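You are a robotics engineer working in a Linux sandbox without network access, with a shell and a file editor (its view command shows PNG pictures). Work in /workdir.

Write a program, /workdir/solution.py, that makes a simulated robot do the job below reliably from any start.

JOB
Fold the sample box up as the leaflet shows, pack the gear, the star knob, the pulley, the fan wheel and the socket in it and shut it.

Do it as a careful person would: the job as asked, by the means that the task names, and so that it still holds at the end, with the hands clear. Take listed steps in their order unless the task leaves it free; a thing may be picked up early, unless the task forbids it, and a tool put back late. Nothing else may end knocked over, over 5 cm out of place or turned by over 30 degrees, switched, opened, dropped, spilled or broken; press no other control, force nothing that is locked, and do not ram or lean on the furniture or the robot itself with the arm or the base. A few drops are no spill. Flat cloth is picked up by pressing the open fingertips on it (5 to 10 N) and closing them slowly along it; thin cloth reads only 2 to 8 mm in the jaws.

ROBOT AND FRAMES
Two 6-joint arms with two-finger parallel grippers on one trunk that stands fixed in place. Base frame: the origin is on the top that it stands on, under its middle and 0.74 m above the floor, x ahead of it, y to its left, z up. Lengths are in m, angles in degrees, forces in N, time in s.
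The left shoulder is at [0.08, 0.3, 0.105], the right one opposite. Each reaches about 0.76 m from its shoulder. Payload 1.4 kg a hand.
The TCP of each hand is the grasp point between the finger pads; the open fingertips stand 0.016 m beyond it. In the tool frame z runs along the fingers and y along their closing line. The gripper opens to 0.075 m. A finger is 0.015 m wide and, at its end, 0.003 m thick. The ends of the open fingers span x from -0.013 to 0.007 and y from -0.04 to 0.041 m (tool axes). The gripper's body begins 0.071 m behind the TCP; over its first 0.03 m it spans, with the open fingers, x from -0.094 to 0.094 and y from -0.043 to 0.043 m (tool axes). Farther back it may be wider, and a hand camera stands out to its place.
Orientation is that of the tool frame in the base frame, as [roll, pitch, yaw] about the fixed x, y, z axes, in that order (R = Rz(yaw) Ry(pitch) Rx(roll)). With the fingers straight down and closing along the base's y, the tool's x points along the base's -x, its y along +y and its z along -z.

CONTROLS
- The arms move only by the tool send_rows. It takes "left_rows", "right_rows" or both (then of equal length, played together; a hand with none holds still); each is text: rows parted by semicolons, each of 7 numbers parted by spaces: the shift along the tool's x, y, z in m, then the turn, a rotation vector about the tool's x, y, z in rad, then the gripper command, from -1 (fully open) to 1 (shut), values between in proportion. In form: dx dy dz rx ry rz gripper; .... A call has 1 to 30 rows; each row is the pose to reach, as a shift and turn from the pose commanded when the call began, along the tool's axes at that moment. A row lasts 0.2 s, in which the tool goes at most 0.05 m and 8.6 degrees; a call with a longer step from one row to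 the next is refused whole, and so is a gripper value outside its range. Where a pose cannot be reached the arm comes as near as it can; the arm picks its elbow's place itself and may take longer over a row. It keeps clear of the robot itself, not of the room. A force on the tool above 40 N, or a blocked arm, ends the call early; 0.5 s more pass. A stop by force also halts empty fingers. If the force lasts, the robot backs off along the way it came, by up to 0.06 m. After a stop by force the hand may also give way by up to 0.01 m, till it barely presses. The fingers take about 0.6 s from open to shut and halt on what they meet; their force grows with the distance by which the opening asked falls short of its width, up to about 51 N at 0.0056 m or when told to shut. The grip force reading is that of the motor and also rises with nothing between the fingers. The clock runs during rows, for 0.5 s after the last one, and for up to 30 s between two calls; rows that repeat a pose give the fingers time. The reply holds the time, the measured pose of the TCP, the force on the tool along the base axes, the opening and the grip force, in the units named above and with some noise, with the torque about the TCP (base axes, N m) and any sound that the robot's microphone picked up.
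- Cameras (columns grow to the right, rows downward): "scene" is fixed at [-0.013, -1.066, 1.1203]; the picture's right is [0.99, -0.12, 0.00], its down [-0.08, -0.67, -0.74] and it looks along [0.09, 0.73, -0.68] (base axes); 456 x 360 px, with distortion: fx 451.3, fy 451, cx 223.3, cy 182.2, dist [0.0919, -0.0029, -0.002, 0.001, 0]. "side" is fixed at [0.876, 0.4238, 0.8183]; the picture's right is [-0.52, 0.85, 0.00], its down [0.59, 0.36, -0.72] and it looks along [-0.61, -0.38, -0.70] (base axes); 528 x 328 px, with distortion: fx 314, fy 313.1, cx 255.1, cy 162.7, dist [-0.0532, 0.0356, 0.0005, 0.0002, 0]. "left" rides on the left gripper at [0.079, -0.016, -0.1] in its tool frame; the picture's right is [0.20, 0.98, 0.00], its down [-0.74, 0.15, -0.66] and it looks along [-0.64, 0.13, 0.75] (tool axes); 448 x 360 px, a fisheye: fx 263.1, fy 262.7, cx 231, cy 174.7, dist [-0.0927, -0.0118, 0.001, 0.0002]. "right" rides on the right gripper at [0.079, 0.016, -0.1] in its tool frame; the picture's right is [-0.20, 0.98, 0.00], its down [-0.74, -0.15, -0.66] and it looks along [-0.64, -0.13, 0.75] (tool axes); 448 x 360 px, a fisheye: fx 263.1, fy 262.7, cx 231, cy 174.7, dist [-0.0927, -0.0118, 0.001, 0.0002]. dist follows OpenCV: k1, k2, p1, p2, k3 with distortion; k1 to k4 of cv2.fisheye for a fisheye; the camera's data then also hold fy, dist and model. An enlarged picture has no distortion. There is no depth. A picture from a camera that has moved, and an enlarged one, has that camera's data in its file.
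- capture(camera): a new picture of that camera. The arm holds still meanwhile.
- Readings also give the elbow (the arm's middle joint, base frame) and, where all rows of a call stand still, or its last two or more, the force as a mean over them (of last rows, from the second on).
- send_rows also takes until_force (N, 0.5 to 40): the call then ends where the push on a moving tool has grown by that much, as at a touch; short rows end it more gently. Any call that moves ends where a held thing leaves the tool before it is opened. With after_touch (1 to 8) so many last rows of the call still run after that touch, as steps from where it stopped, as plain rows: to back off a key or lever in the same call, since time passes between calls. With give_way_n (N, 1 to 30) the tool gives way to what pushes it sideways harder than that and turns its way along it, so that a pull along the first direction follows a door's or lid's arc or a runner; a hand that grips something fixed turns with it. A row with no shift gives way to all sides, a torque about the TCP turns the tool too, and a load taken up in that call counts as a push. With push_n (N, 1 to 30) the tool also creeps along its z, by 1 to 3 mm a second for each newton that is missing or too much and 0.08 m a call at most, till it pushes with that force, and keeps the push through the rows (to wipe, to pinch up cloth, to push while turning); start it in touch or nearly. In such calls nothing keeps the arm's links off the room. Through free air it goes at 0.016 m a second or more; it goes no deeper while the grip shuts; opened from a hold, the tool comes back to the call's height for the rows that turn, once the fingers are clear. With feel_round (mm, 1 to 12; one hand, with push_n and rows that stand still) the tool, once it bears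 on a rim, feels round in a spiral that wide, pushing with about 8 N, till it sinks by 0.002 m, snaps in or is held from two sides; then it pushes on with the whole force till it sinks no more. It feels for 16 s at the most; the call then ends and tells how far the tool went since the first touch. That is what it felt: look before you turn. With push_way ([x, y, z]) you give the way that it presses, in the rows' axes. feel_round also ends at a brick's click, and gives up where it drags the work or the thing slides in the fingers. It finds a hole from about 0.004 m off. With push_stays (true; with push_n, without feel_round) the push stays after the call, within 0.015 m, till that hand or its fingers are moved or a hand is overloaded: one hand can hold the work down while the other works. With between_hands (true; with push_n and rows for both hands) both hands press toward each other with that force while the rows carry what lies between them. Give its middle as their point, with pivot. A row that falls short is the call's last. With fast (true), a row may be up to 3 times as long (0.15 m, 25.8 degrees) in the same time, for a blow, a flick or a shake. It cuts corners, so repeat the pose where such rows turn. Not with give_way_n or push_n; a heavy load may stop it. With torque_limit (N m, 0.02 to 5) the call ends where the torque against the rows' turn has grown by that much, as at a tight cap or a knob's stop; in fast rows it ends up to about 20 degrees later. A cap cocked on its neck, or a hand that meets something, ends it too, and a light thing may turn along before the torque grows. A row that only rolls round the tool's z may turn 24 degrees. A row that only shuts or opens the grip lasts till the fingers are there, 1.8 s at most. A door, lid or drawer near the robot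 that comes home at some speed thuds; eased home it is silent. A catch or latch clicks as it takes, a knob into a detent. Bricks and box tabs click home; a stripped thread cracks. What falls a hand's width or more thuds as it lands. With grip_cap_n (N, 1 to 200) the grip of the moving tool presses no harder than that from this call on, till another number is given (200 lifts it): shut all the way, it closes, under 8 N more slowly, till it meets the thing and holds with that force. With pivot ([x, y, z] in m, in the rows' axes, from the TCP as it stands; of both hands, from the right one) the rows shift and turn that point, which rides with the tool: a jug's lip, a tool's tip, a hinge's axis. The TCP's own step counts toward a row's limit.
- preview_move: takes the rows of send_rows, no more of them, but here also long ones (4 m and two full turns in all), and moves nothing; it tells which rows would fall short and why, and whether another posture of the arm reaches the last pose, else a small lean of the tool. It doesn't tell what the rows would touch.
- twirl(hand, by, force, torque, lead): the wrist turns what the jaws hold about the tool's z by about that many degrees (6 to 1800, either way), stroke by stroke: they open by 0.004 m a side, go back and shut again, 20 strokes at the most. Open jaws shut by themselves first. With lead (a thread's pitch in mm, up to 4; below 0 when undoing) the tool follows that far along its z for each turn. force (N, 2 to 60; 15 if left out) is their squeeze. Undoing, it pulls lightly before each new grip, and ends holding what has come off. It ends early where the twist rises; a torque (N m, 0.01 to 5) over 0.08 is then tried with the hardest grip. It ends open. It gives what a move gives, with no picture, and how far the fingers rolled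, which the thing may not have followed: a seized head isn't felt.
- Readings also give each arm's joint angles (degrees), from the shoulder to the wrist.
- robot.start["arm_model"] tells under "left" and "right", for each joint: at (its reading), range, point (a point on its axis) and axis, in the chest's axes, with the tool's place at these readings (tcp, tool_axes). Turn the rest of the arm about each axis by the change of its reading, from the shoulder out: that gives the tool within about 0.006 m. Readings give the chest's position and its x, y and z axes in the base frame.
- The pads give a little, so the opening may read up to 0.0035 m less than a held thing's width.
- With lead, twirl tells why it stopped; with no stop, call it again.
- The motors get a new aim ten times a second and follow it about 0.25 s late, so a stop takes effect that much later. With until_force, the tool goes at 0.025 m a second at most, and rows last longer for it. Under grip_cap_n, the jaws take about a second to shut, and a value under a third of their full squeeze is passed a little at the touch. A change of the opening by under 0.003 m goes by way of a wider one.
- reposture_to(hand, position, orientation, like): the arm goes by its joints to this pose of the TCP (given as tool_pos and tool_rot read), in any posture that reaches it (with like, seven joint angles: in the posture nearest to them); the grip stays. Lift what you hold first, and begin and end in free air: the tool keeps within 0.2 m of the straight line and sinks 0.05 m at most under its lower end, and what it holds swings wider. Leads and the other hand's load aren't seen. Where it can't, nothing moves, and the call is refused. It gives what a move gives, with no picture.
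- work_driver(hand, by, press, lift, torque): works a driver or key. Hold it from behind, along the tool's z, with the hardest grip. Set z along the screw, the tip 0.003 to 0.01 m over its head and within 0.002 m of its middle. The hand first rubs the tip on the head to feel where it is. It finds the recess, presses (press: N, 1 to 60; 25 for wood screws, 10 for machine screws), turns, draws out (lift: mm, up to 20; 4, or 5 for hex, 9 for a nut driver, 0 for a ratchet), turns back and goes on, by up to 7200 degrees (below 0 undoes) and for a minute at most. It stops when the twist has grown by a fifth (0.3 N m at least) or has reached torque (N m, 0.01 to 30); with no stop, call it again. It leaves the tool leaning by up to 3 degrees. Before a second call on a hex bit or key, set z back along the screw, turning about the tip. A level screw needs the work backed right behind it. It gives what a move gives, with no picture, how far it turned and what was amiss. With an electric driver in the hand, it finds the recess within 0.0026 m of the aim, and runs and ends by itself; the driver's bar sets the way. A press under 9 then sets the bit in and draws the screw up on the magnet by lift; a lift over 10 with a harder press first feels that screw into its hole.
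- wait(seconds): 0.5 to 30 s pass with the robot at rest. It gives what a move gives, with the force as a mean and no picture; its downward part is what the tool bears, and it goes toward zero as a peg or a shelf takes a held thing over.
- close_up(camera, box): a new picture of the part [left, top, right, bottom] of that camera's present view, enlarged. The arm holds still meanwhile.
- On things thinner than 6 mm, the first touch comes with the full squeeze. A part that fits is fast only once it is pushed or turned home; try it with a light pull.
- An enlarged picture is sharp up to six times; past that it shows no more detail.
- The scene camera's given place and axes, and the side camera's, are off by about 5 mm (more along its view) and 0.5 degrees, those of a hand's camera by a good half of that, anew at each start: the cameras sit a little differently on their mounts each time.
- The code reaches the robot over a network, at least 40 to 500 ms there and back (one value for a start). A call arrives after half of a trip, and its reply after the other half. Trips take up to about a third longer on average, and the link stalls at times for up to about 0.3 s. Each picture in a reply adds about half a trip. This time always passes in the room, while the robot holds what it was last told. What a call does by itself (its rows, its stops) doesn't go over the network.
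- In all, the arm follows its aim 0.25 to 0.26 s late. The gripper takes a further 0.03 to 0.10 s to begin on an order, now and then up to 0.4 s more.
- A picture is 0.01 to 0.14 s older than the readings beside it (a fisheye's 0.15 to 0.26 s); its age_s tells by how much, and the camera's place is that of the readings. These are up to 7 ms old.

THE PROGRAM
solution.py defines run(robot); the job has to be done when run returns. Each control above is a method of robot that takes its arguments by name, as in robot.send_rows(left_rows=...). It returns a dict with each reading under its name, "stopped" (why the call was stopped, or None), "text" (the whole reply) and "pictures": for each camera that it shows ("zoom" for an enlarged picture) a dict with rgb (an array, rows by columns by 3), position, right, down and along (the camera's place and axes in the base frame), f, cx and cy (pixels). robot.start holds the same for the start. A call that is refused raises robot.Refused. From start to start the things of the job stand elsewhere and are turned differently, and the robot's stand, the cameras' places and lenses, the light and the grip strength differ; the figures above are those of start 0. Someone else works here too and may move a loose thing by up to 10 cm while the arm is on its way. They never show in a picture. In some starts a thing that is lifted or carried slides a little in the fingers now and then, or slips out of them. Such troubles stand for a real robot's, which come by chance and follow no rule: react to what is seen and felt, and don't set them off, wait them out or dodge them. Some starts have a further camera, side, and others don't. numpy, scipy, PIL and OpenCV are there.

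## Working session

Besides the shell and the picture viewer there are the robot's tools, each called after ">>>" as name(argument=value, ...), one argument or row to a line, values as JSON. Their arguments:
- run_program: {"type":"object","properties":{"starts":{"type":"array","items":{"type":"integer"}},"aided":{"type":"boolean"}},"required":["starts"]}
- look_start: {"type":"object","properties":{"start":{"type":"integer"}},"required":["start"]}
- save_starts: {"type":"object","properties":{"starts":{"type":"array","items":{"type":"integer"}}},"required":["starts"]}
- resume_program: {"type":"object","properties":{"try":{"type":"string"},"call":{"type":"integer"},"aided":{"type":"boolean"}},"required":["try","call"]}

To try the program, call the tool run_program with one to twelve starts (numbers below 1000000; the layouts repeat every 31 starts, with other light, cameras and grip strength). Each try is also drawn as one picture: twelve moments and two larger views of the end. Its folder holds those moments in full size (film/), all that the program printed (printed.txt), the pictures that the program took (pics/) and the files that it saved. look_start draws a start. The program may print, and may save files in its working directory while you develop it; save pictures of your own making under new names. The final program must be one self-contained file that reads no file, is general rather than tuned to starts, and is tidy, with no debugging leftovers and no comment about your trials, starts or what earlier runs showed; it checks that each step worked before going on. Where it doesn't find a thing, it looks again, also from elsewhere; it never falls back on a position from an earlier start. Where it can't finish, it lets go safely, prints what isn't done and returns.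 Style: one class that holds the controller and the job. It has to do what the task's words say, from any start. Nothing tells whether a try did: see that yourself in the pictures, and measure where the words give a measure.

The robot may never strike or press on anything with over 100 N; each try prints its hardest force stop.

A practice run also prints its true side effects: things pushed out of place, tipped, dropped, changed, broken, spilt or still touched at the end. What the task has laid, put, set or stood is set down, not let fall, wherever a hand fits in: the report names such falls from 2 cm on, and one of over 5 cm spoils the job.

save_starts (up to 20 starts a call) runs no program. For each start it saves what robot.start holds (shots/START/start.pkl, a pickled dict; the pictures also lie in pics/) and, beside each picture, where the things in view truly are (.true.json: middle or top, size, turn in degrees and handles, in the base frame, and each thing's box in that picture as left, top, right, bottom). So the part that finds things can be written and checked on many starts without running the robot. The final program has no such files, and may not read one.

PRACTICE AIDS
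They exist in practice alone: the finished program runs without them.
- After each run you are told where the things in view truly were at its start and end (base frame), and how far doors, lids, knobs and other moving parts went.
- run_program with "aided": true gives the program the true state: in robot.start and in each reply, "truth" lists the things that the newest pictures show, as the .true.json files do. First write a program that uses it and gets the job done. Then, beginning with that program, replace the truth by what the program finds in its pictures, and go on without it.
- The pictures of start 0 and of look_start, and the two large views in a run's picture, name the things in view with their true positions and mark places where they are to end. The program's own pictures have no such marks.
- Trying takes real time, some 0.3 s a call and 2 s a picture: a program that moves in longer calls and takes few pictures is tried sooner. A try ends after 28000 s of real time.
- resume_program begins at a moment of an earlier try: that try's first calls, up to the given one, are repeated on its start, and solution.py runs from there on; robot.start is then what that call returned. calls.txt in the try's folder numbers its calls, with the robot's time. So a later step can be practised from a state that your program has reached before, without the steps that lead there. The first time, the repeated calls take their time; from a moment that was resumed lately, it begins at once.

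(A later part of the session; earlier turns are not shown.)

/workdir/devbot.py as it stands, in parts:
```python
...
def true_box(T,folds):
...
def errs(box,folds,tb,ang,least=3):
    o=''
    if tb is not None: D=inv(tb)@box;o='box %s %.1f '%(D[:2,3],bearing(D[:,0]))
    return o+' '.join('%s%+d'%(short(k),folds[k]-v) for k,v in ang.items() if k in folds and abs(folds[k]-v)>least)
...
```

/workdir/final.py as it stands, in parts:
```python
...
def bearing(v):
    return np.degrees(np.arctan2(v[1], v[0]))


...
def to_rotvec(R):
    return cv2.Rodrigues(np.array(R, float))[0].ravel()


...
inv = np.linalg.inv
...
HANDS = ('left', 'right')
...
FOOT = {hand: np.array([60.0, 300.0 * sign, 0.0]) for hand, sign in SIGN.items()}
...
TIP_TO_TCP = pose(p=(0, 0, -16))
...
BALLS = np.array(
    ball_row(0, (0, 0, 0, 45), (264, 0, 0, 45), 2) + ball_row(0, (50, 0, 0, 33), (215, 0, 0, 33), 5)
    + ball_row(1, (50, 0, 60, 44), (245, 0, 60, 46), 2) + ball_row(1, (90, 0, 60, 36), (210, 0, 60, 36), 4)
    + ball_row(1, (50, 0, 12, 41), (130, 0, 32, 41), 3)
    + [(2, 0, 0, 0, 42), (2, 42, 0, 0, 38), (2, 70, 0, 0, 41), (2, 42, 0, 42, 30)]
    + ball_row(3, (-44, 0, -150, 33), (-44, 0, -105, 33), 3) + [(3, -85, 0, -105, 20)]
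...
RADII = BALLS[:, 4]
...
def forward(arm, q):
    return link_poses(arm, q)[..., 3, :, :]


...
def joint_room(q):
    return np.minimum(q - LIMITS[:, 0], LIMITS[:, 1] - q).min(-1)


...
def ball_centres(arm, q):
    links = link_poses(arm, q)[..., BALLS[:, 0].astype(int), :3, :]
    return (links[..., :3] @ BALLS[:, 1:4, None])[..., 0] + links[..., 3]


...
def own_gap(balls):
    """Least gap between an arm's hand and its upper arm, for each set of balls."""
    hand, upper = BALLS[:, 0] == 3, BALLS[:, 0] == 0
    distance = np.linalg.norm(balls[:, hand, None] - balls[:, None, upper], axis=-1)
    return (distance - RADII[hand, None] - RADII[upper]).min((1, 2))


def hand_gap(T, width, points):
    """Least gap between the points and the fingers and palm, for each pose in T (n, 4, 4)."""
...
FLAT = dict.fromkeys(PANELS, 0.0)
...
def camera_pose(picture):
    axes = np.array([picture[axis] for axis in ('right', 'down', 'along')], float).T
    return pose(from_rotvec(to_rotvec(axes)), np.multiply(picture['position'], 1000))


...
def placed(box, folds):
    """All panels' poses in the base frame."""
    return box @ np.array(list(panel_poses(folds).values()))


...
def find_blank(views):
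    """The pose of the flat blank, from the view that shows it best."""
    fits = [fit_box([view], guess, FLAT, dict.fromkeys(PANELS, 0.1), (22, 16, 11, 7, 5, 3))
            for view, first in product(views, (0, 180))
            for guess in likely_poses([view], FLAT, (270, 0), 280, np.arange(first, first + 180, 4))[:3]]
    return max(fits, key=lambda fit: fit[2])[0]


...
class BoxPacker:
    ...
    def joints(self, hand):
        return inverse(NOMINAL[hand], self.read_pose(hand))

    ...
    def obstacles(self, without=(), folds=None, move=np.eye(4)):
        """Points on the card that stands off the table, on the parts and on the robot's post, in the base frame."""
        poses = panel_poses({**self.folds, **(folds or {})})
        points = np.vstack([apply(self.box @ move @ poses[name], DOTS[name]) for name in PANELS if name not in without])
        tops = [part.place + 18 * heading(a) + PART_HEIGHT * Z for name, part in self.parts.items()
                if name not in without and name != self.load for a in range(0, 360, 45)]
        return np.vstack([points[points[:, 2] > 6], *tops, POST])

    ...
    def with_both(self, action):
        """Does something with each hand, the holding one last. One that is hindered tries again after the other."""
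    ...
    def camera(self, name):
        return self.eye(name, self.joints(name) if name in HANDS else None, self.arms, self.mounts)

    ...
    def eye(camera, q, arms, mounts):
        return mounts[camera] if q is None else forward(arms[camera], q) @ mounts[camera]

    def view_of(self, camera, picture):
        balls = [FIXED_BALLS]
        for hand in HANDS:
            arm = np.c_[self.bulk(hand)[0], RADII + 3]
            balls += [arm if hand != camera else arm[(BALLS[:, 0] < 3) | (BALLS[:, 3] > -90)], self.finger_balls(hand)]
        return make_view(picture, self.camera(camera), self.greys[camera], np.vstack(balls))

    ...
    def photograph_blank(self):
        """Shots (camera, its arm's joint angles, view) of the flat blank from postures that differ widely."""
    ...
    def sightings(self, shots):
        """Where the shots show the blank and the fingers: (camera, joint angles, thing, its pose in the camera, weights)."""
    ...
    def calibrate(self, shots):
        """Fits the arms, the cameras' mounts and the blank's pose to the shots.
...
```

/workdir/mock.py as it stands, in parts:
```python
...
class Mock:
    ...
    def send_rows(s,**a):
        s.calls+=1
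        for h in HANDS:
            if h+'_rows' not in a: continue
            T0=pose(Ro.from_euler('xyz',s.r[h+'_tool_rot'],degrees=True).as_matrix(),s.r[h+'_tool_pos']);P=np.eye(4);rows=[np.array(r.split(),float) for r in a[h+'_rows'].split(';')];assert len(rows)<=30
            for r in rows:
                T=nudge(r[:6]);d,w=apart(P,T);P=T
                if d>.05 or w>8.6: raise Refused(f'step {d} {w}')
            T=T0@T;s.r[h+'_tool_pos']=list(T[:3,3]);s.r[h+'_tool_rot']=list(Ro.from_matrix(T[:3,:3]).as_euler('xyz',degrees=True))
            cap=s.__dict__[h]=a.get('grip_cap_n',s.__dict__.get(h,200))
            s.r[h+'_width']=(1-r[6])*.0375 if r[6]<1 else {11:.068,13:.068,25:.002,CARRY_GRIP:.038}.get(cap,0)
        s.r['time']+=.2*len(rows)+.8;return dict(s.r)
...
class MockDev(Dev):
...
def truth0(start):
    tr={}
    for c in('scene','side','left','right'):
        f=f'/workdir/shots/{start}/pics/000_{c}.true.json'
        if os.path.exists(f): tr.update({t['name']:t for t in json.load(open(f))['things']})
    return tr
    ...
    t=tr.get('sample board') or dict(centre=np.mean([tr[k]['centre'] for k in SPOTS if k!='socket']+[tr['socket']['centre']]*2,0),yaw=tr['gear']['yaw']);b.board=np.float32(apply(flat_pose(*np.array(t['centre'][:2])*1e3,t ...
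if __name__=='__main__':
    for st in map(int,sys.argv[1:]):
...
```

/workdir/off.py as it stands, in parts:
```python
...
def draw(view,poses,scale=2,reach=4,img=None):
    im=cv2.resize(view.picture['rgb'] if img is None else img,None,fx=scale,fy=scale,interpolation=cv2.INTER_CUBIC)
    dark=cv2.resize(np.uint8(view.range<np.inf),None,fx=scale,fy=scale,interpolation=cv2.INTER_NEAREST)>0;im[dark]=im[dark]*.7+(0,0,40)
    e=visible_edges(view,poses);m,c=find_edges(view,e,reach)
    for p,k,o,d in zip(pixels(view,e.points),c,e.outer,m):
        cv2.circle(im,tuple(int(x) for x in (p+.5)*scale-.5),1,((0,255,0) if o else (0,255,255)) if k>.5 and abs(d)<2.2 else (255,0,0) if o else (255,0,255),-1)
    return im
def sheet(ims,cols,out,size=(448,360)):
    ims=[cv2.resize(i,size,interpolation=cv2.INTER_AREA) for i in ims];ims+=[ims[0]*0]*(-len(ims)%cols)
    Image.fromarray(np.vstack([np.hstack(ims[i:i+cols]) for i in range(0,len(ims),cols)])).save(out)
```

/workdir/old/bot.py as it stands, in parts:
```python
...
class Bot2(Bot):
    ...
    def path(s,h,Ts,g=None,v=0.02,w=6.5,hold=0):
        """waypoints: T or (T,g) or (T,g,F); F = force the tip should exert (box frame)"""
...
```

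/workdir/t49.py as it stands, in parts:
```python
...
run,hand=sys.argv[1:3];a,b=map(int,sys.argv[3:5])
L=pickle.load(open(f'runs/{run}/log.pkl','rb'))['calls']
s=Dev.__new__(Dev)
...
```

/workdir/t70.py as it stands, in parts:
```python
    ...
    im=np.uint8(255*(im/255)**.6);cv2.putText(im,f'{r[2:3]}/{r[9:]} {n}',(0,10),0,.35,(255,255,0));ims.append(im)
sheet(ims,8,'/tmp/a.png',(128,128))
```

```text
truly, at the start (base frame, m): sample box middle [0.271, 0.062, 0.002], turned 48.0 degrees; gear middle [0.503, 0.206, 0.017], turned 36.0 degrees; sample box inside top [0.27, 0.063, 0.003], turned 48.0 degrees; star knob middle [0.568, 0.253, 0.017], turned 36.0 degrees; pulley middle [0.457, 0.269, 0.017], turned 36.0 degrees; fan wheel middle [0.522, 0.316, 0.017], turned 36.0 degrees; socket middle [0.411, 0.332, 0.017], turned 36.0 degrees; sample board middle [0.493, 0.288, 0.004], turned 36.0 degrees; sample box right back ear middle [0.271, 0.209, 0.002], turned to 0.0 degrees (shut 90.0, open 0.0); sample box right side middle [0.344, 0.143, 0.002], turned to 0.0 degrees (shut 90.0, open 0.0); sample box right lid wing middle [0.192, 0.267, 0.002], turned to 0.0 degrees (shut 90.0, open 0.0); sample box right front ear middle [0.42, 0.074, 0.002], turned to -0.0 degrees (shut 90.0, open 0.0); sample box left front ear middle [0.273, -0.087, 0.002], turned to -0.0 degrees (shut 90.0, open 0.0); sample box back wall middle [0.198, 0.128, 0.002], turned to -0.0 degrees (shut 90.0, open 0.0); sample box inner wall middle [0.383, -0.039, 0.002], turned to 0.0 degrees (shut 90.0, open 0.0); sample box wall top middle [0.364, -0.022, 0.002], turned to -0.0 degrees (shut 90.0, open 0.0)
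truly, at the end (base frame, m): sample box middle [0.31, -0.019, 0.002], turned 0.0 degrees; gear middle [0.263, 0.014, 0.012], turned 6.0 degrees; sample box inside top [0.31, -0.017, 0.003], turned 0.0 degrees; star knob middle [0.356, 0.015, 0.012], turned 40.0 degrees; pulley middle [0.264, -0.046, 0.012], turned 54.0 degrees; fan wheel middle [0.357, -0.049, 0.012], turned 31.0 degrees; socket middle [0.314, -0.016, 0.012], turned -1.0 degrees; sample board middle [0.493, 0.288, 0.004], turned 36.0 degrees; sample box back wall middle [0.309, 0.059, 0.024], turned to 87.2 degrees (shut 90.0, open 0.0); sample box right back ear middle [0.371, 0.055, 0.024], turned to 89.3 degrees (shut 90.0, open 0.0); sample box left back ear middle [0.248, 0.054, 0.024], turned to 89.4 degrees (shut 90.0, open 0.0); sample box lid middle [0.31, -0.012, 0.046], turned to 93.4 degrees (shut 90.0, open 0.0); sample box right lid wing middle [0.391, -0.014, 0.028], turned to 91.2 degrees (shut 90.0, open 0.0); sample box left lid wing middle [0.228, -0.015, 0.028], turned to 91.6 degrees (shut 90.0, open 0.0); sample box right side middle [0.396, -0.018, 0.024], turned to 89.3 degrees (shut 90.0, open 0.0); sample box left side middle [0.223, -0.019, 0.024], turned to 89.7 degrees (shut 90.0, open 0.0)
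truly, parts that move: sample box right back ear turns from 90 (shut) to 0 (open) degrees: 0 at the start, -11.8 to 152.9 on the way, 89.3 at the end; sample box right side turns from 90 (shut) to 0 (open) degrees: 0 at the start, 0 to 140.1 on the way, 89.3 at the end; sample box right lid wing turns from 90 (shut) to 0 (open) degrees: 0 at the start, 0 to 156.8 on the way, 91.2 at the end; sample box right front ear turns from 90 (shut) to 0 (open) degrees: -0 at the start, -11.8 to 129.3 on the way, 89.6 at the end; sample box left front ear turns from 90 (shut) to 0 (open) degrees: -0 at the start, -13.6 to 137.6 on the way, 89.6 at the end; sample box back wall turns from 90 (shut) to 0 (open) degrees: -0 at the start, -0.3 to 90.6 on the way, 87.2 at the end; sample box inner wall turns from 90 (shut) to 0 (open) degrees: 0 at the start, 0 to 107.5 on the way, 88.4 at the end; sample box wall top turns from 90 (shut) to 0 (open) degrees: -0 at the start, -0 to 101.2 on the way, 90.7 at the end

start 868052: the program ran to its end; ended at 889 s after 582 calls; force stops 0; side effects: none; picture: runs/063_start868052/film.png
truly, at the start (base frame, m): sample box middle [0.252, 0.058, 0.002], turned 45.0 degrees; gear middle [0.509, 0.184, 0.017], turned 45.0 degrees; sample box inside top [0.25, 0.06, 0.003], turned 45.0 degrees; star knob middle [0.566, 0.24, 0.017], turned 45.0 degrees; pulley middle [0.454, 0.239, 0.017], turned 45.0 degrees; fan wheel middle [0.51, 0.296, 0.017], turned 45.0 degrees; socket middle [0.399, 0.294, 0.017], turned 45.0 degrees; sample board middle [0.486, 0.263, 0.004], turned 45.0 degrees; sample box right back ear middle [0.258, 0.205, 0.002], turned to 0.0 degrees (shut 90.0, open 0.0); sample box right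 side middle [0.328, 0.136, 0.002], turned to 0.0 degrees (shut 90.0, open 0.0); sample box right lid wing middle [0.182, 0.267, 0.002], turned to 0.0 degrees (shut 90.0, open 0.0); sample box right front ear middle [0.401, 0.064, 0.002], turned to -0.0 degrees (shut 90.0, open 0.0); sample box inner wall middle [0.359, -0.048, 0.002], turned to 0.0 degrees (shut 90.0, open 0.0); sample box left front ear middle [0.247, -0.091, 0.002], turned to -0.0 degrees (shut 90.0, open 0.0); sample box wall top middle [0.341, -0.03, 0.002], turned to -0.0 degrees (shut 90.0, open 0.0); sample box back wall middle [0.181, 0.128, 0.002], turned to -0.0 degrees (shut 90.0, open 0.0)
truly, at the end (base frame, m): sample box middle [0.309, -0.029, 0.002], turned 0.0 degrees; gear middle [0.262, 0.005, 0.012], turned 101.0 degrees; sample box inside top [0.309, -0.028, 0.003], turned 0.0 degrees; star knob middle [0.357, 0.004, 0.012], turned 36.0 degrees; pulley middle [0.265, -0.056, 0.012], turned 3.0 degrees; fan wheel middle [0.359, -0.059, 0.012], turned 45.0 degrees; socket middle [0.312, -0.024, 0.012], turned 45.0 degrees; sample board middle [0.486, 0.263, 0.004], turned 45.0 degrees; sample box back wall middle [0.309, 0.048, 0.024], turned to 87.3 degrees (shut 90.0, open 0.0); sample box right back ear middle [0.37, 0.044, 0.024], turned to 89.4 degrees (shut 90.0, open 0.0); sample box left back ear middle [0.248, 0.044, 0.024], turned to 89.4 degrees (shut 90.0, open 0.0); sample box lid middle [0.309, -0.022, 0.046], turned to 93.5 degrees (shut 90.0, open 0.0); sample box right lid wing middle [0.389, -0.025, 0.029], turned to 96.5 degrees (shut 90.0, open 0.0); sample box left lid wing middle [0.228, -0.025, 0.028], turned to 91.5 degrees (shut 90.0, open 0.0); sample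 box right side middle [0.396, -0.029, 0.024], turned to 89.6 degrees (shut 90.0, open 0.0); sample box left side middle [0.222, -0.029, 0.024], turned to 89.3 degrees (shut 90.0, open 0.0)
truly, parts that move: sample box right back ear turns from 90 (shut) to 0 (open) degrees: 0 at the start, -20 to 154.8 on the way, 89.4 at the end; sample box right side turns from 90 (shut) to 0 (open) degrees: 0 at the start, 0 to 143.2 on the way, 89.6 at the end; sample box right lid wing turns from 90 (shut) to 0 (open) degrees: 0 at the start, 0 to 171.7 on the way, 96.5 at the end; sample box right front ear turns from 90 (shut) to 0 (open) degrees: -0 at the start, -20.1 to 146 on the way, 89.6 at the end; sample box inner wall turns from 90 (shut) to 0 (open) degrees: 0 at the start, 0 to 107.4 on the way, 89.4 at the end; sample box left front ear turns from 90 (shut) to 0 (open) degrees: -0 at the start, -22.7 to 144.2 on the way, 89.6 at the end; sample box wall top turns from 90 (shut) to 0 (open) degrees: -0 at the start, -0 to 100.7 on the way, 89.7 at the end; sample box back wall turns from 90 (shut) to 0 (open) degrees: -0 at the start, -0.3 to 91 on the way, 87.3 at the end
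Trying again to fold the right front ear: no posture was found for the arms.

start 310060: the program ran to its end; ended at 921 s after 600 calls; force stops 0; side effects: none; picture: runs/063_start310060/film.png
truly, at the start (base frame, m): sample box middle [0.189, -0.005, 0.002], turned 51.0 degrees; gear middle [0.451, 0.28, 0.017], turned -147.0 degrees; sample box inside top [0.188, -0.004, 0.003], turned 51.0 degrees; star knob middle [0.384, 0.237, 0.017], turned -147.0 degrees; pulley middle [0.494, 0.215, 0.017], turned -147.0 degrees; fan wheel middle [0.426, 0.171, 0.017], turned -147.0 degrees; socket middle [0.536, 0.149, 0.017], turned -147.0 degrees; sample board middle [0.457, 0.198, 0.004], turned -147.0 degrees; sample box inner wall middle [0.306, -0.1, 0.002], turned to 0.0 degrees (shut 90.0, open 0.0); sample box wall top middle [0.286, -0.084, 0.002], turned to -0.0 degrees (shut 90.0, open 0.0); sample box left front ear middle [0.2, -0.154, 0.002], turned to -0.0 degrees (shut 90.0, open 0.0); sample box right side middle [0.258, 0.079, 0.002], turned to 0.0 degrees (shut 90.0, open 0.0); sample box right back ear middle [0.181, 0.141, 0.002], turned to 0.0 degrees (shut 90.0, open 0.0); sample box front wall middle [0.266, -0.068, 0.002], turned to -0.0 degrees (shut 90.0, open 0.0); sample box right front ear middle [0.337, 0.015, 0.002], turned to -0.0 degrees (shut 90.0, open 0.0); sample box right lid wing middle [0.099, 0.195, 0.002], turned to 0.0 degrees (shut 90.0, open 0.0)
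truly, at the end (base frame, m): sample box middle [0.308, -0.019, 0.002], turned 0.0 degrees; gear middle [0.264, 0.014, 0.012], turned 142.0 degrees; sample box inside top [0.308, -0.018, 0.003], turned 0.0 degrees; star knob middle [0.354, 0.015, 0.012], turned 173.0 degrees; pulley middle [0.261, -0.048, 0.012], turned 127.0 degrees; fan wheel middle [0.357, -0.047, 0.012], turned 156.0 degrees; socket middle [0.309, -0.017, 0.012], turned 180.0 degrees; sample board middle [0.457, 0.198, 0.004], turned -147.0 degrees; sample box back wall middle [0.307, 0.058, 0.024], turned to 87.2 degrees (shut 90.0, open 0.0); sample box right back ear middle [0.369, 0.055, 0.024], turned to 89.3 degrees (shut 90.0, open 0.0); sample box left back ear middle [0.246, 0.054, 0.024], turned to 89.4 degrees (shut 90.0, open 0.0); sample box lid middle [0.308, -0.012, 0.046], turned to 93.1 degrees (shut 90.0, open 0.0); sample box right lid wing middle [0.39, -0.014, 0.029], turned to 89.9 degrees (shut 90.0, open 0.0); sample box right side middle [0.395, -0.019, 0.024], turned to 89.2 degrees (shut 90.0, open 0.0); sample box left lid wing middle [0.226, -0.015, 0.029], turned to 91.4 degrees (shut 90.0, open 0.0); sample box left side middle [0.221, -0.02, 0.024], turned to 89.6 degrees (shut 90.0, open 0.0)
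truly, parts that move: sample box inner wall turns from 90 (shut) to 0 (open) degrees: 0 at the start, 0 to 109.3 on the way, 89.9 at the end; sample box wall top turns from 90 (shut) to 0 (open) degrees: -0 at the start, -0 to 101.2 on the way, 89.2 at the end; sample box left front ear turns from 90 (shut) to 0 (open) degrees: -0 at the start, -14.6 to 138.5 on the way, 89.6 at the end; sample box right side turns from 90 (shut) to 0 (open) degrees: 0 at the start, 0 to 140 on the way, 89.2 at the end; sample box right back ear turns from 90 (shut) to 0 (open) degrees: 0 at the start, -11.6 to 154.9 on the way, 89.3 at the end; sample box front wall turns from 90 (shut) to 0 (open) degrees: -0 at the start, -0 to 92.2 on the way, 89.3 at the end; sample box right front ear turns from 90 (shut) to 0 (open) degrees: -0 at the start, -11.6 to 145.4 on the way, 89.6 at the end; sample box right lid wing turns from 90 (shut) to 0 (open) degrees: 0 at the start, 0 to 156.3 on the way, 89.9 at the end
```

```bash
cd /workdir; cat runs/063_start155054/calls.txt; ls runs/063_start155054/pics; head -130 runs/063_start713051/calls.txt | awk '{printf "%s:%s ",$1,$4}'; cat off.py
```

```text
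1 2.0 s send_rows
2 4.4 s send_rows
3 4.5 s capture
4 4.6 s capture
5 10.5 s send_rows
6 10.5 s capture
7 13.2 s send_rows
8 13.3 s capture
9 18.1 s send_rows
10 18.2 s capture
000_left.json
000_left.png
000_right.json
000_right.png
000_scene.json
000_scene.png
000_side.json
000_side.png
003_scene.json
003_scene.png
004_side.json
004_side.png
007_left.json
007_left.png
009_left.json
009_left.png
012_left.json
012_left.png
1:send_rows 2:send_rows 3:capture 4:capture 5:send_rows 6:capture 7:send_rows 8:capture 9:send_rows 10:send_rows 11:capture 12:send_rows 13:send_rows 14:capture 15:send_rows 16:capture 17:send_rows 18:capture 19:send_rows 20:capture 21:send_rows 22:capture 23:send_rows 24:capture 25:send_rows 26:capture 27:send_rows 28:capture 29:send_rows 30:close_up 31:capture 32:close_up 33:capture 34:send_rows 35:capture 36:send_rows 37:send_rows 38:capture 39:send_rows 40:capture 41:capture 42:capture 43:send_rows 44:send_rows 45:capture 46:send_rows 47:capture 48:send_rows 49:send_rows 50:capture 51:send_rows 52:send_rows 53:send_rows 54:capture 55:send_rows 56:capture 57:send_rows 58:capture 59:send_rows 60:capture 61:send_rows 62:capture 63:send_rows 64:capture 65:send_rows 66:capture 67:send_rows 68:capture 69:send_rows 70:close_up 71:capture 72:close_up 73:capture 74:send_rows 75:capture 76:send_rows 77:send_rows 78:capture 79:send_rows 80:capture 81:capture 82:capture 83:send_rows 84:send_rows 85:capture 86:send_rows 87:capture 88:send_rows 89:send_rows 90:capture 91:send_rows 92:send_rows 93:send_rows 94:capture 95:send_rows 96:capture 97:send_rows 98:capture 99:send_rows 100:capture 101:send_rows 102:capture 103:send_rows 104:capture 105:send_rows 106:capture 107:send_rows 108:capture 109:send_rows 110:close_up 111:capture 112:close_up 113:capture 114:send_rows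 115:capture 116:close_up 117:close_up 118:send_rows 119:close_up 120:close_up 121:capture 122:send_rows 123:send_rows 124:send_rows 125:send_rows 126:send_rows 127:send_rows 128:send_rows 129:send_rows 130:send_rows "offline access to a logged run"
from devbot import *
import glob
from PIL import Image
class Run:
    def __init__(s,name):
        s.dir=f'/workdir/runs/{name}';L=pickle.load(open(s.dir+'/log.pkl','rb'));s.calls={l['n']:l for l in L['calls']};s.looks=L['looks']
        fs=sorted((f for f in glob.glob(s.dir+'/pics/*.png') if '/000_' not in f),key=lambda f:int(os.path.basename(f).split('_')[0]));ns=[n for n,l in s.calls.items() if n and l['pics']];s.files=dict(zip(ns[::-1],fs[::-1]))
    def picture(s,n,cam=None):
        l=s.calls[n];cam=cam or list(l['pics'])[0];f=s.files[n] if n else f'{s.dir}/pics/000_{cam}.png';assert cam in f
        return {**l['pics'][cam],'rgb':np.array(Image.open(f).convert('RGB'))}
    def bot(s,n=None,state=None):
        b=Dev.__new__(Dev);b.log=[];b.seen={};b.restore(state or s.calls[n]['state'])
        if not hasattr(b,'arms'): b.arms=dict(NOMINAL);r=b.reading;b.reading=s.calls[0]['r'];b.first_postures={h:b.joints(h) for h in HANDS};b.reading=r
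        return b
    def view(s,b,n):
        l=s.calls[n];b.reading=l['r'];return b.view_of(l['camera'],s.picture(n))
    def shots(s,a,z): return [n for n in range(a+1,z+1) if s.calls[n]['control'] in('capture','close_up')]
    def truth(s,a,z):
        T={}
        for n in s.shots(a,z): T.update({t['name']:t for t in s.calls[n]['truth'] or []})
        return T
def draw(view,poses,scale=2,reach=4,img=None):
    im=cv2.resize(view.picture['rgb'] if img is None else img,None,fx=scale,fy=scale,interpolation=cv2.INTER_CUBIC)
    dark=cv2.resize(np.uint8(view.range<np.inf),None,fx=scale,fy=scale,interpolation=cv2.INTER_NEAREST)>0;im[dark]=im[dark]*.7+(0,0,40)
    e=visible_edges(view,poses);m,c=find_edges(view,e,reach)
    for p,k,o,d in zip(pixels(view,e.points),c,e.outer,m):
        cv2.circle(im,tuple(int(x) for x in (p+.5)*scale-.5),1,((0,255,0) if o else (0,255,255)) if k>.5 and abs(d)<2.2 else (255,0,0) if o else (255,0,255),-1)
    return im
def sheet(ims,cols,out,size=(448,360)):
    ims=[cv2.resize(i,size,interpolation=cv2.INTER_AREA) for i in ims];ims+=[ims[0]*0]*(-len(ims)%cols)
    Image.fromarray(np.vstack([np.hstack(ims[i:i+cols]) for i in range(0,len(ims),cols)])).save(out)
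```

View /workdir/runs/063_start155054/film.png

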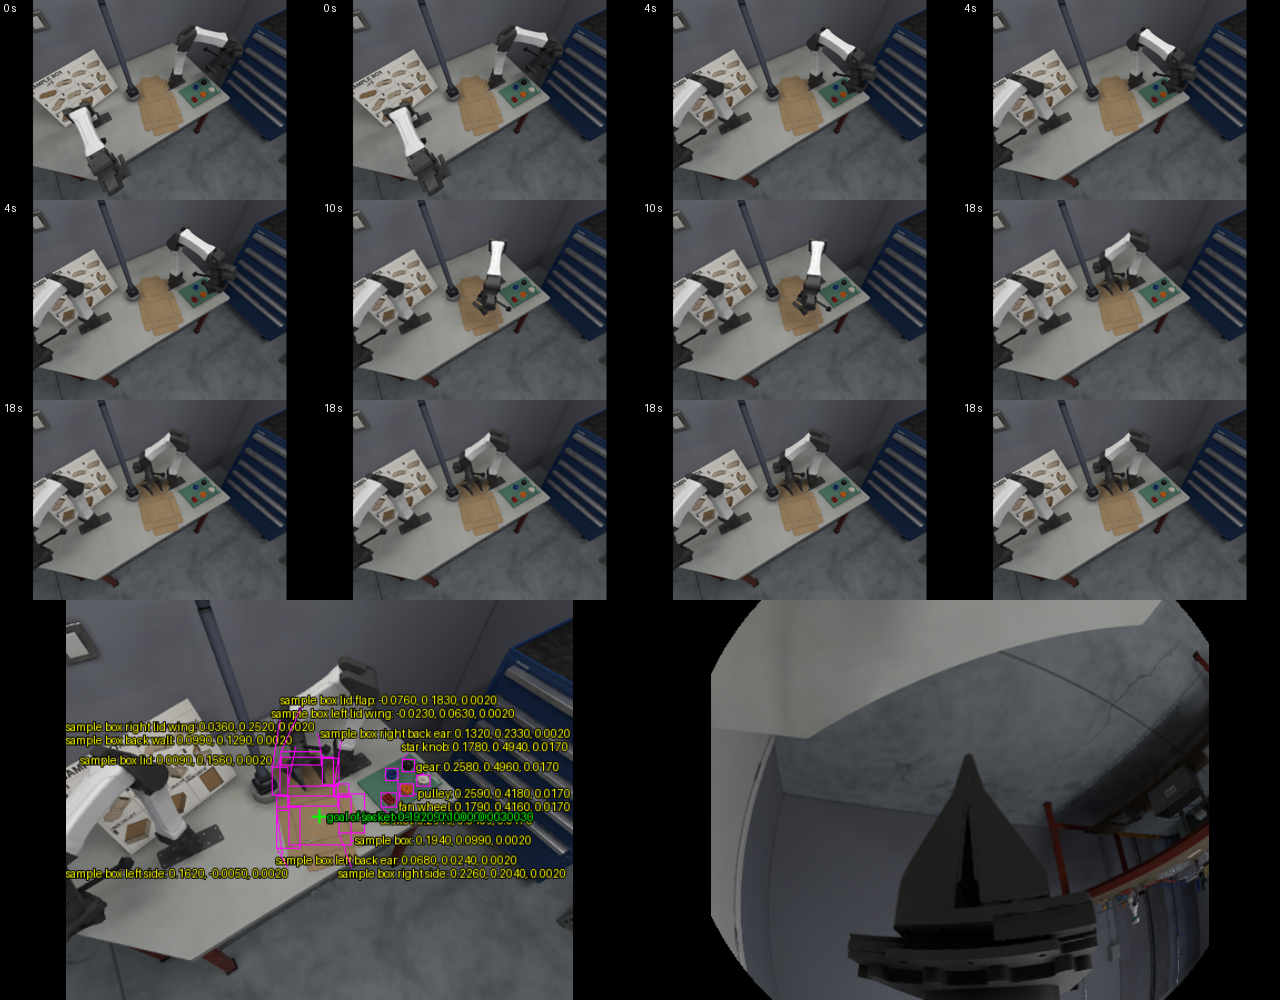

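>>> save_starts(
  starts=[155054,713051],
)

```text
shots/155054: start.pkl, pics/000_scene.true.json, pics/000_right.true.json, pics/000_left.true.json, pics/000_side.true.json
shots/713051: start.pkl, pics/000_scene.true.json, pics/000_right.true.json, pics/000_left.true.json, pics/000_side.true.json
```

```bash
cd /workdir; cat > t78.py <<'E'
from mock import *
import glob
from PIL import Image
def pic(f):
    j=json.load(open(f[:-4]+'.json'));j['rgb']=np.array(Image.open(f).convert('RGB'));return j
d='runs/063_start155054/pics/'
print(json.load(open(d+'012_left.json')))
m=Mock(155054);b=MockDev(m);b.with_both(b.park)
b.box=find_blank([b.view_of(c,pic(d+f)) for c,f in(('scene','003_scene.png'),('side','004_side.png'))]);print(b.box[:2,3],bearing(b.box[:,0]))
def parts(b,hand,q,width):
    balls=ball_centres(b.arms[hand],q);low=balls[...,2]-RADII;H=forward(b.arms[hand],q);pts=b.obstacles()
    return dict(tip=H[:,:3,3],room=(joint_room(q)-.03)/.15,post=(np.hypot(balls[...,0],balls[...,1])-RADII-np.where(low<145,55,30)).min(1),hpost=np.hypot(H[:,0,3],H[:,1,3])-width/2-65,table=low[:,BALLS[:,0]>0].min(1),own=own_gap(balls)-28,fing=hand_gap(H,width,pts),arm=(cdist(balls.reshape(-1,3),pts).min(1).reshape(len(q),-1)-RADII).min(1))
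old=b.route
def route(hand,goal,width):
    r=old(hand,goal,width);print(hand,'from',np.degrees(b.joints(hand)),'to',np.degrees(goal),'%.2f'%r.freedom,'cam',b.camera(hand)[:3,3]);return r
b.route=route
try: b.photograph_blank()
except Trouble as e: print('TROUBLE',e)
print(parts(b,'left',b.joints('left')[None],75))
E
python3 t78.py
```

```text
{'position': [0.0943, 0.182, 0.2055], 'right': [0.2434, -0.8802, 0.4075], 'down': [-0.9697, -0.2118, 0.1217], 'along': [-0.0208, -0.4248, -0.9051], 'f': 263.1, 'cx': 231.0, 'cy': 174.7, 'fy': 262.7, 'dist': [-0.0927, -0.0118, 0.001, 0.0002], 'model': 'fisheye', 'age_s': 0.169}
[204 96] 73.2289240191934
left from [-15.0 -8.0 105 63 90 0.0] to [41 2.3 105 76 74 -109] 1.00 cam [224 327 222]
left from [-15.0 -8.0 105 63 90 0.0] to [41 2.3 105 76 74 -109] 1.00 cam [224 327 222]
left from [41 2.3 105 76 74 -109] to [14.2 -32 145 46 47 -76] 1.00 cam [351 178 181]
left from [41 2.3 105 76 74 -109] to [14.2 -32 145 46 47 -76] 1.00 cam [351 178 181]
left from [14.2 -32 145 46 47 -76] to [123 -11.2 139 67 128 -41] 0.40 cam [224 299 83]
left from [14.2 -32 145 46 47 -76] to [123 -11.2 139 67 128 -41] 0.40 cam [224 299 83]
left from [123 -11.2 139 67 128 -41] to [47 0.1 109 75 74 -35] 0.04 cam [96 183 207]
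left from [123 -11.2 139 67 128 -41] to [76 24 90 81 118 9.6] 0.10 cam [96 183 207]
left from [123 -11.2 139 67 128 -41] to [69 -26 135 47 114 30] 0.00 cam [96 183 207]
left from [123 -11.2 139 67 128 -41] to [11.8 -25 142 48 60 71] 0.00 cam [96 183 207]
left from [123 -11.2 139 67 128 -41] to [105 -28 137 69 130 95] 0.00 cam [96 183 207]
left from [123 -11.2 139 67 128 -41] to [-15.0 -8.0 105 63 90 -0.0] 0.00 cam [96 183 207]
TROUBLE no free way for the left arm
{'tip': array([[108, 126, 77]]), 'room': array([2.3]), 'post': array([17.8]), 'hpost': array([63]), 'table': array([68]), 'own': array([24]), 'fing': array([11.7]), 'arm': array([31])}
```

```bash
cd /workdir; grep -h "calibration" runs/061_*/dev.txt | cut -c1-220; grep -h "^survey" runs/061_start184/dev.txt; cat > t79.py <<'E'
from mock import *
import glob
from PIL import Image
from off import draw,sheet
def pic(f):
    j=json.load(open(f[:-4]+'.json'));j['rgb']=np.array(Image.open(f).convert('RGB'));return j
def set_hand(b,hand,p):
    T=camera_pose(p)@inv(b.mounts[hand])@TIP_TO_TCP;b.reading={**b.reading,hand+'_tool_pos':T[:3,3]/1e3,hand+'_tool_rot':Ro.from_matrix(T[:3,:3]).as_euler('xyz',degrees=True),hand+'_width':.075}
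def load(run,start):
    "the views of a run without a log, by call number"
    d=f'runs/{run}/';ns=[int(l.split()[0]) for l in open(d+'calls.txt') if 'capture' in l or 'close_up' in l]
    fs=sorted((f for f in glob.glob(d+'pics/*.png') if '/000_' not in f),key=lambda f:int(os.path.basename(f).split('_')[0]));return dict(zip(ns,fs))
def shots_of(b,F,a,z):
    out=[];rest=dict(b.reading)
    for n in range(a,z+1):
        if n not in F: continue
        p=pic(F[n]);c=F[n].split('_')[-1][:-4];b.reading=dict(rest)
        if c=='zoom': c=min(b.fixed,key=lambda c:np.linalg.norm(np.subtract(p['position'],b.lenses[c]['position'])))
        if c in HANDS: set_hand(b,c,p)
        out.append((c,b.joints(c) if c in HANDS else None,b.view_of(c,p)))
    b.reading=rest;return out
if __name__=='__main__':
    F=load('063_start713051',713051);m=Mock(713051);b=MockDev(m);b.with_both(b.park);b.note=lambda t,*a:print(t)
    tb=true_box(truth0(713051),b.folds)[0];print('true',tb[:2,3],bearing(tb[:,0]))
    for (a,z),(c,e) in (((3,4),(5,33)),((34,42),(43,73)),((74,82),(83,113))):
        b.box=find_blank([v for _,_,v in shots_of(b,F,a,z)]);print('blank',errs(b.box,{},tb,{}));S=shots_of(b,F,c,e);sg=b.sightings(S)
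        print([(s[0][0],s[2][0]) for s in sg]);print([s[0][0] for s in S])
        for s in sg:
            if s[2]=='blank': D=inv(tb)@b.eye(s[0],s[1],b.arms,b.mounts)@s[3];print('  ',s[0],D[:3,3],np.degrees(to_rotvec(D[:3,:3])))
        try: b.calibrate(S);print('OK',errs(b.box,{},tb,{}),*((np.degrees(b.arms[h].offsets),b.arms[h].foot[:3,3]-FOOT[h]) for h in HANDS))
        except Trouble as t: print(t)
        if a==3: sheet([draw(v,placed(b.box,FLAT),1) for _,_,v in S],6,'/tmp/a.png',(300,240))
E
python3 t79.py
```

```text
43 calibration 20 [2.1 2.1 2.6 0.8 3.9 1.6 1.9 2.8 2.3 1.4 1.1 2.5 1.2 0.9 1.2 1.9 1.7 2.8 1.6 3.5 3.0 2.3] prior 4.5 1.6 
43 calibration 20 [2.4 2.1 1.5 2.0 1.9 2.5 3.5 2.1 2.0 1.4 1.2 2.2 0.8 2.5 1.3 1.9 1.6 2.5 1.9 3.0 2.7 2.3] prior 5.2 2.1 
42 calibration 20 [2.2 1.8 2.4 1.7 3.1 2.5 1.2 3.3 1.4 1.4 2.0 1.6 1.8 0.8 3.2 2.4 2.2 2.5 1.4 1.6 3.6 2.1] prior 4.5 1.7 
43 calibration 20 [1.7 2.7 1.5 1.1 1.9 3.1 1.2 1.8 1.9 2.2 1.2 2.0 1.1 2.5 0.8 1.8 1.7 1.8 1.2 1.2 4.1 1.6] prior 3.6 1.4 
42 calibration 20 [1.6 2.1 2.1 1.8 2.2 3.4 2.6 2.6 1.6 2.8 1.1 2.0 1.4 2.2 0.8 1.4 2.1 3.9 1.7 1.7 2.7 2.4] prior 4.5 1.7 
33 calibration 15 [2.1 1.5 1.7 0.6 0.8 1.7 1.2 1.1 2.3 2.1 2.3 1.4 1.7 1.8 3.7 1.5 0.8] prior 4.6 1.5 
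42 calibration 20 [1.9 1.7 1.7 2.8 2.4 2.8 1.9 1.1 1.6 1.0 0.8 1.0 2.0 0.9 2.0 1.7 2.4 4.2 1.5 1.6 3.1 1.3] prior 4.8 2.3 
42 calibration 20 [3.6 1.7 27 2.2 2.8 3.1 3.0 1.7 1.4 1.2 1.3 1.6 0.9 1.1 2.2 2.0 1.6 2.7 1.8 3.5 2.5 1.1] prior 6.0 2.5 
32 calibration 15 [1.3 1.0 1.7 5.7 1.0 0.7 1.6 1.5 1.3 1.5 1.4 1.2 1.2 1.3 1.5 1.1 2.0] prior 4.7 1.9 
42 calibration 20 [2.3 1.1 3.1 2.9 2.2 1.4 3.1 8.0 2.4 1.1 1.1 1.7 2.4 1.7 1.5 1.7 2.0 2.7 1.9 1.9 3.6 2.1] prior 5.0 2.1 
42 calibration 20 [2.1 1.9 2.3 3.1 3.0 2.3 5.4 1.1 1.5 1.6 1.7 0.8 4.0 1.9 1.6 1.8 1.9 2.4 3.5 2.8 1.8] prior 4.2 1.4 
36 calibration 15 [1.9 2.7 1.5 1.8 4.4 5.0 2.0 3.7 2.6 13.4 3.1 1.7 4.0 1.3 1.4 2.0 1.9] prior 4.8 1.6 
78 calibration 15 [1.6 2.8 1.4 3.0 17.0 4.6 1.6 3.5 2.0 0.9 2.6 1.8 4.1 1.4 1.4 2.1 1.2] prior 4.9 1.6 
survey box [-1.0 1.7] -0.1  edge -45 324 at [187 -5.1] 51 ['scene', 'side']
true [233 62] 56.92535160648078
blank box [-10.6 6.9] -0.0 
[('l', 'b'), ('l', 'b'), ('r', 'b'), ('r', 'b'), ('r', 'b'), ('r', 'b'), ('r', 'b'), ('r', 'b'), ('r', 'b'), ('r', 'b'), ('s', 'b'), ('s', 'b'), ('s', 'b'), ('s', 'b'), ('l', 'f'), ('r', 'f')]
['l', 'l', 'l', 'r', 'r', 'r', 'r', 'r', 'r', 'r', 'r', 's', 's', 's', 's']
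   left [16.5 9.5 6.0] [3.4 -2.8 1.5]
   left [19.3 -9.9 10.4] [-1.3 -0.3 1.2]
   right [-2.2 4.7 2.8] [2.2 1.8 2.2]
   right [2.2 4.5 11.0] [2.0 -1.3 1.1]
   right [-3.1 4.6 6.2] [3.0 -0.3 0.3]
   right [-2.8 5.1 9.4] [2.4 -0.7 1.6]
   right [-4.4 6.8 -4.9] [1.8 2.1 0.5]
   right [2.8 3.7 12.7] [3.2 -0.5 0.0]
   right [-1.9 8.0 7.8] [2.1 -0.7 1.9]
   right [-6.8 6.5 -2.8] [2.9 1.4 0.2]
   scene [0.9 13.8 -0.2] [-0.1 0.9 -0.1]
   scene [7.1 13.8 -5.0] [-0.3 1.4 -0.2]
   side [-9.7 5.1 -0.4] [0.4 0.8 0.3]
   side [-8.2 7.5 -0.5] [0.6 0.7 0.4]
calibration 15 [1.8 1.3 1.4 1.3 1.6 1.0 0.9 1.8 1.3 1.2 2.3 3.3 1.6 1.6 1.0 1.5] prior 3.5 1.2
the pictures of the flat box do not agree
blank box [-2.6 9.7] -0.4 
[('l', 'b'), ('l', 'b'), ('l', 'b'), ('r', 'b'), ('r', 'b'), ('r', 'b'), ('r', 'b'), ('r', 'b'), ('r', 'b'), ('r', 'b'), ('r', 'b'), ('s', 'b'), ('s', 'b'), ('s', 'b'), ('s', 'b'), ('l', 'f'), ('r', 'f')]
['l', 'l', 'l', 'r', 'r', 'r', 'r', 'r', 'r', 'r', 'r', 's', 's', 's', 's']
   left [15.4 13.8 -7.2] [3.9 -1.1 3.4]
   left [16.2 9.4 4.8] [3.4 -2.7 1.6]
   left [19.1 -10.7 11.2] [-1.2 -0.6 1.1]
   right [0.5 7.7 4.2] [3.4 -0.7 0.5]
   right [-1.6 5.6 1.0] [2.3 1.0 2.2]
   right [-3.2 3.9 6.0] [3.1 -0.2 0.2]
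   right [-6.7 -3.8 -4.5] [3.0 1.5 0.7]
   right [-3.4 7.5 2.8] [2.0 0.7 1.5]
   right [-1.2 3.3 9.1] [3.3 -2.3 0.6]
   right [-0.8 3.3 12.1] [2.4 -0.8 1.2]
   right [-4.1 6.8 -3.5] [2.6 1.5 0.8]
   scene [1.3 13.8 -0.3] [-0.2 0.9 -0.1]
   scene [7.3 13.7 -5.2] [-0.2 1.4 -0.1]
   side [-10.2 5.0 0.0] [0.4 0.8 0.3]
   side [-8.8 7.2 0.3] [0.6 0.9 0.4]
calibration 15 [1.6 1.1 1.0 2.9 1.1 1.8 2.5 1.4 1.2 1.0 1.6 2.3 3.2 1.6 1.7 1.0 1.6] prior 3.8 1.3
OK box [1.5 -0.6] -0.2  (array([-0.1, 0.3, -0.2, -2.6, -1.7, -1.9]), array([-8.5, 2.6, -0.8])) (array([0.3, 0.1, 0.4, -0.6, 2.5, 0.9]), array([-0.6, 3.8, -2.2]))
blank box [1.5 0.3] -0.1 
[('l', 'b'), ('l', 'b'), ('l', 'b'), ('r', 'b'), ('r', 'b'), ('r', 'b'), ('r', 'b'), ('r', 'b'), ('r', 'b'), ('r', 'b'), ('r', 'b'), ('s', 'b'), ('s', 'b'), ('s', 'b'), ('s', 'b'), ('l', 'f'), ('r', 'f')]
['l', 'l', 'l', 'r', 'r', 'r', 'r', 'r', 'r', 'r', 'r', 's', 's', 's', 's']
   left [3.9 -5.2 -0.3] [0.1 -0.2 -0.8]
   left [4.7 1.3 4.5] [0.1 -0.7 -0.1]
   left [4.3 2.0 3.1] [-0.1 0.2 0.0]
   right [2.5 0.9 -2.5] [0.1 -0.5 -0.3]
   right [2.0 -1.7 1.6] [0.2 0.6 0.3]
   right [-1.6 -0.6 -0.1] [-0.2 0.0 -0.4]
   right [0.9 -10.0 -2.2] [0.4 -0.6 0.8]
   right [0.7 1.7 -1.5] [-0.2 0.4 -0.4]
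   right [-0.8 -0.0 -2.2] [0.4 -1.3 0.3]
   right [1.6 0.4 0.8] [0.1 0.4 0.1]
   right [2.2 1.3 -1.9] [-0.4 -0.1 -0.1]
   scene [-1.3 -0.5 2.1] [-0.4 0.8 -0.6]
   scene [5.1 -0.7 -3.1] [-0.5 1.3 -0.6]
   side [2.3 -1.2 -1.1] [0.3 0.5 0.2]
   side [0.4 -0.2 1.6] [0.2 0.3 0.2]
calibration 15 [1.9 1.7 0.9 2.6 1.2 2.4 3.6 0.9 1.1 1.2 1.7 2.3 3.0 1.5 1.5 1.4 3.0] prior 3.2 1.2
OK box [3.9 -0.2] -0.3  (array([-0.1, 0.5, 0.0, -2.6, -1.8, -2.1]), array([-7.9, 1.7, -1.7])) (array([0.2, 0.0, 0.3, -0.5, 2.5, 0.9]), array([-0.3, 5.1, -2.0]))
```

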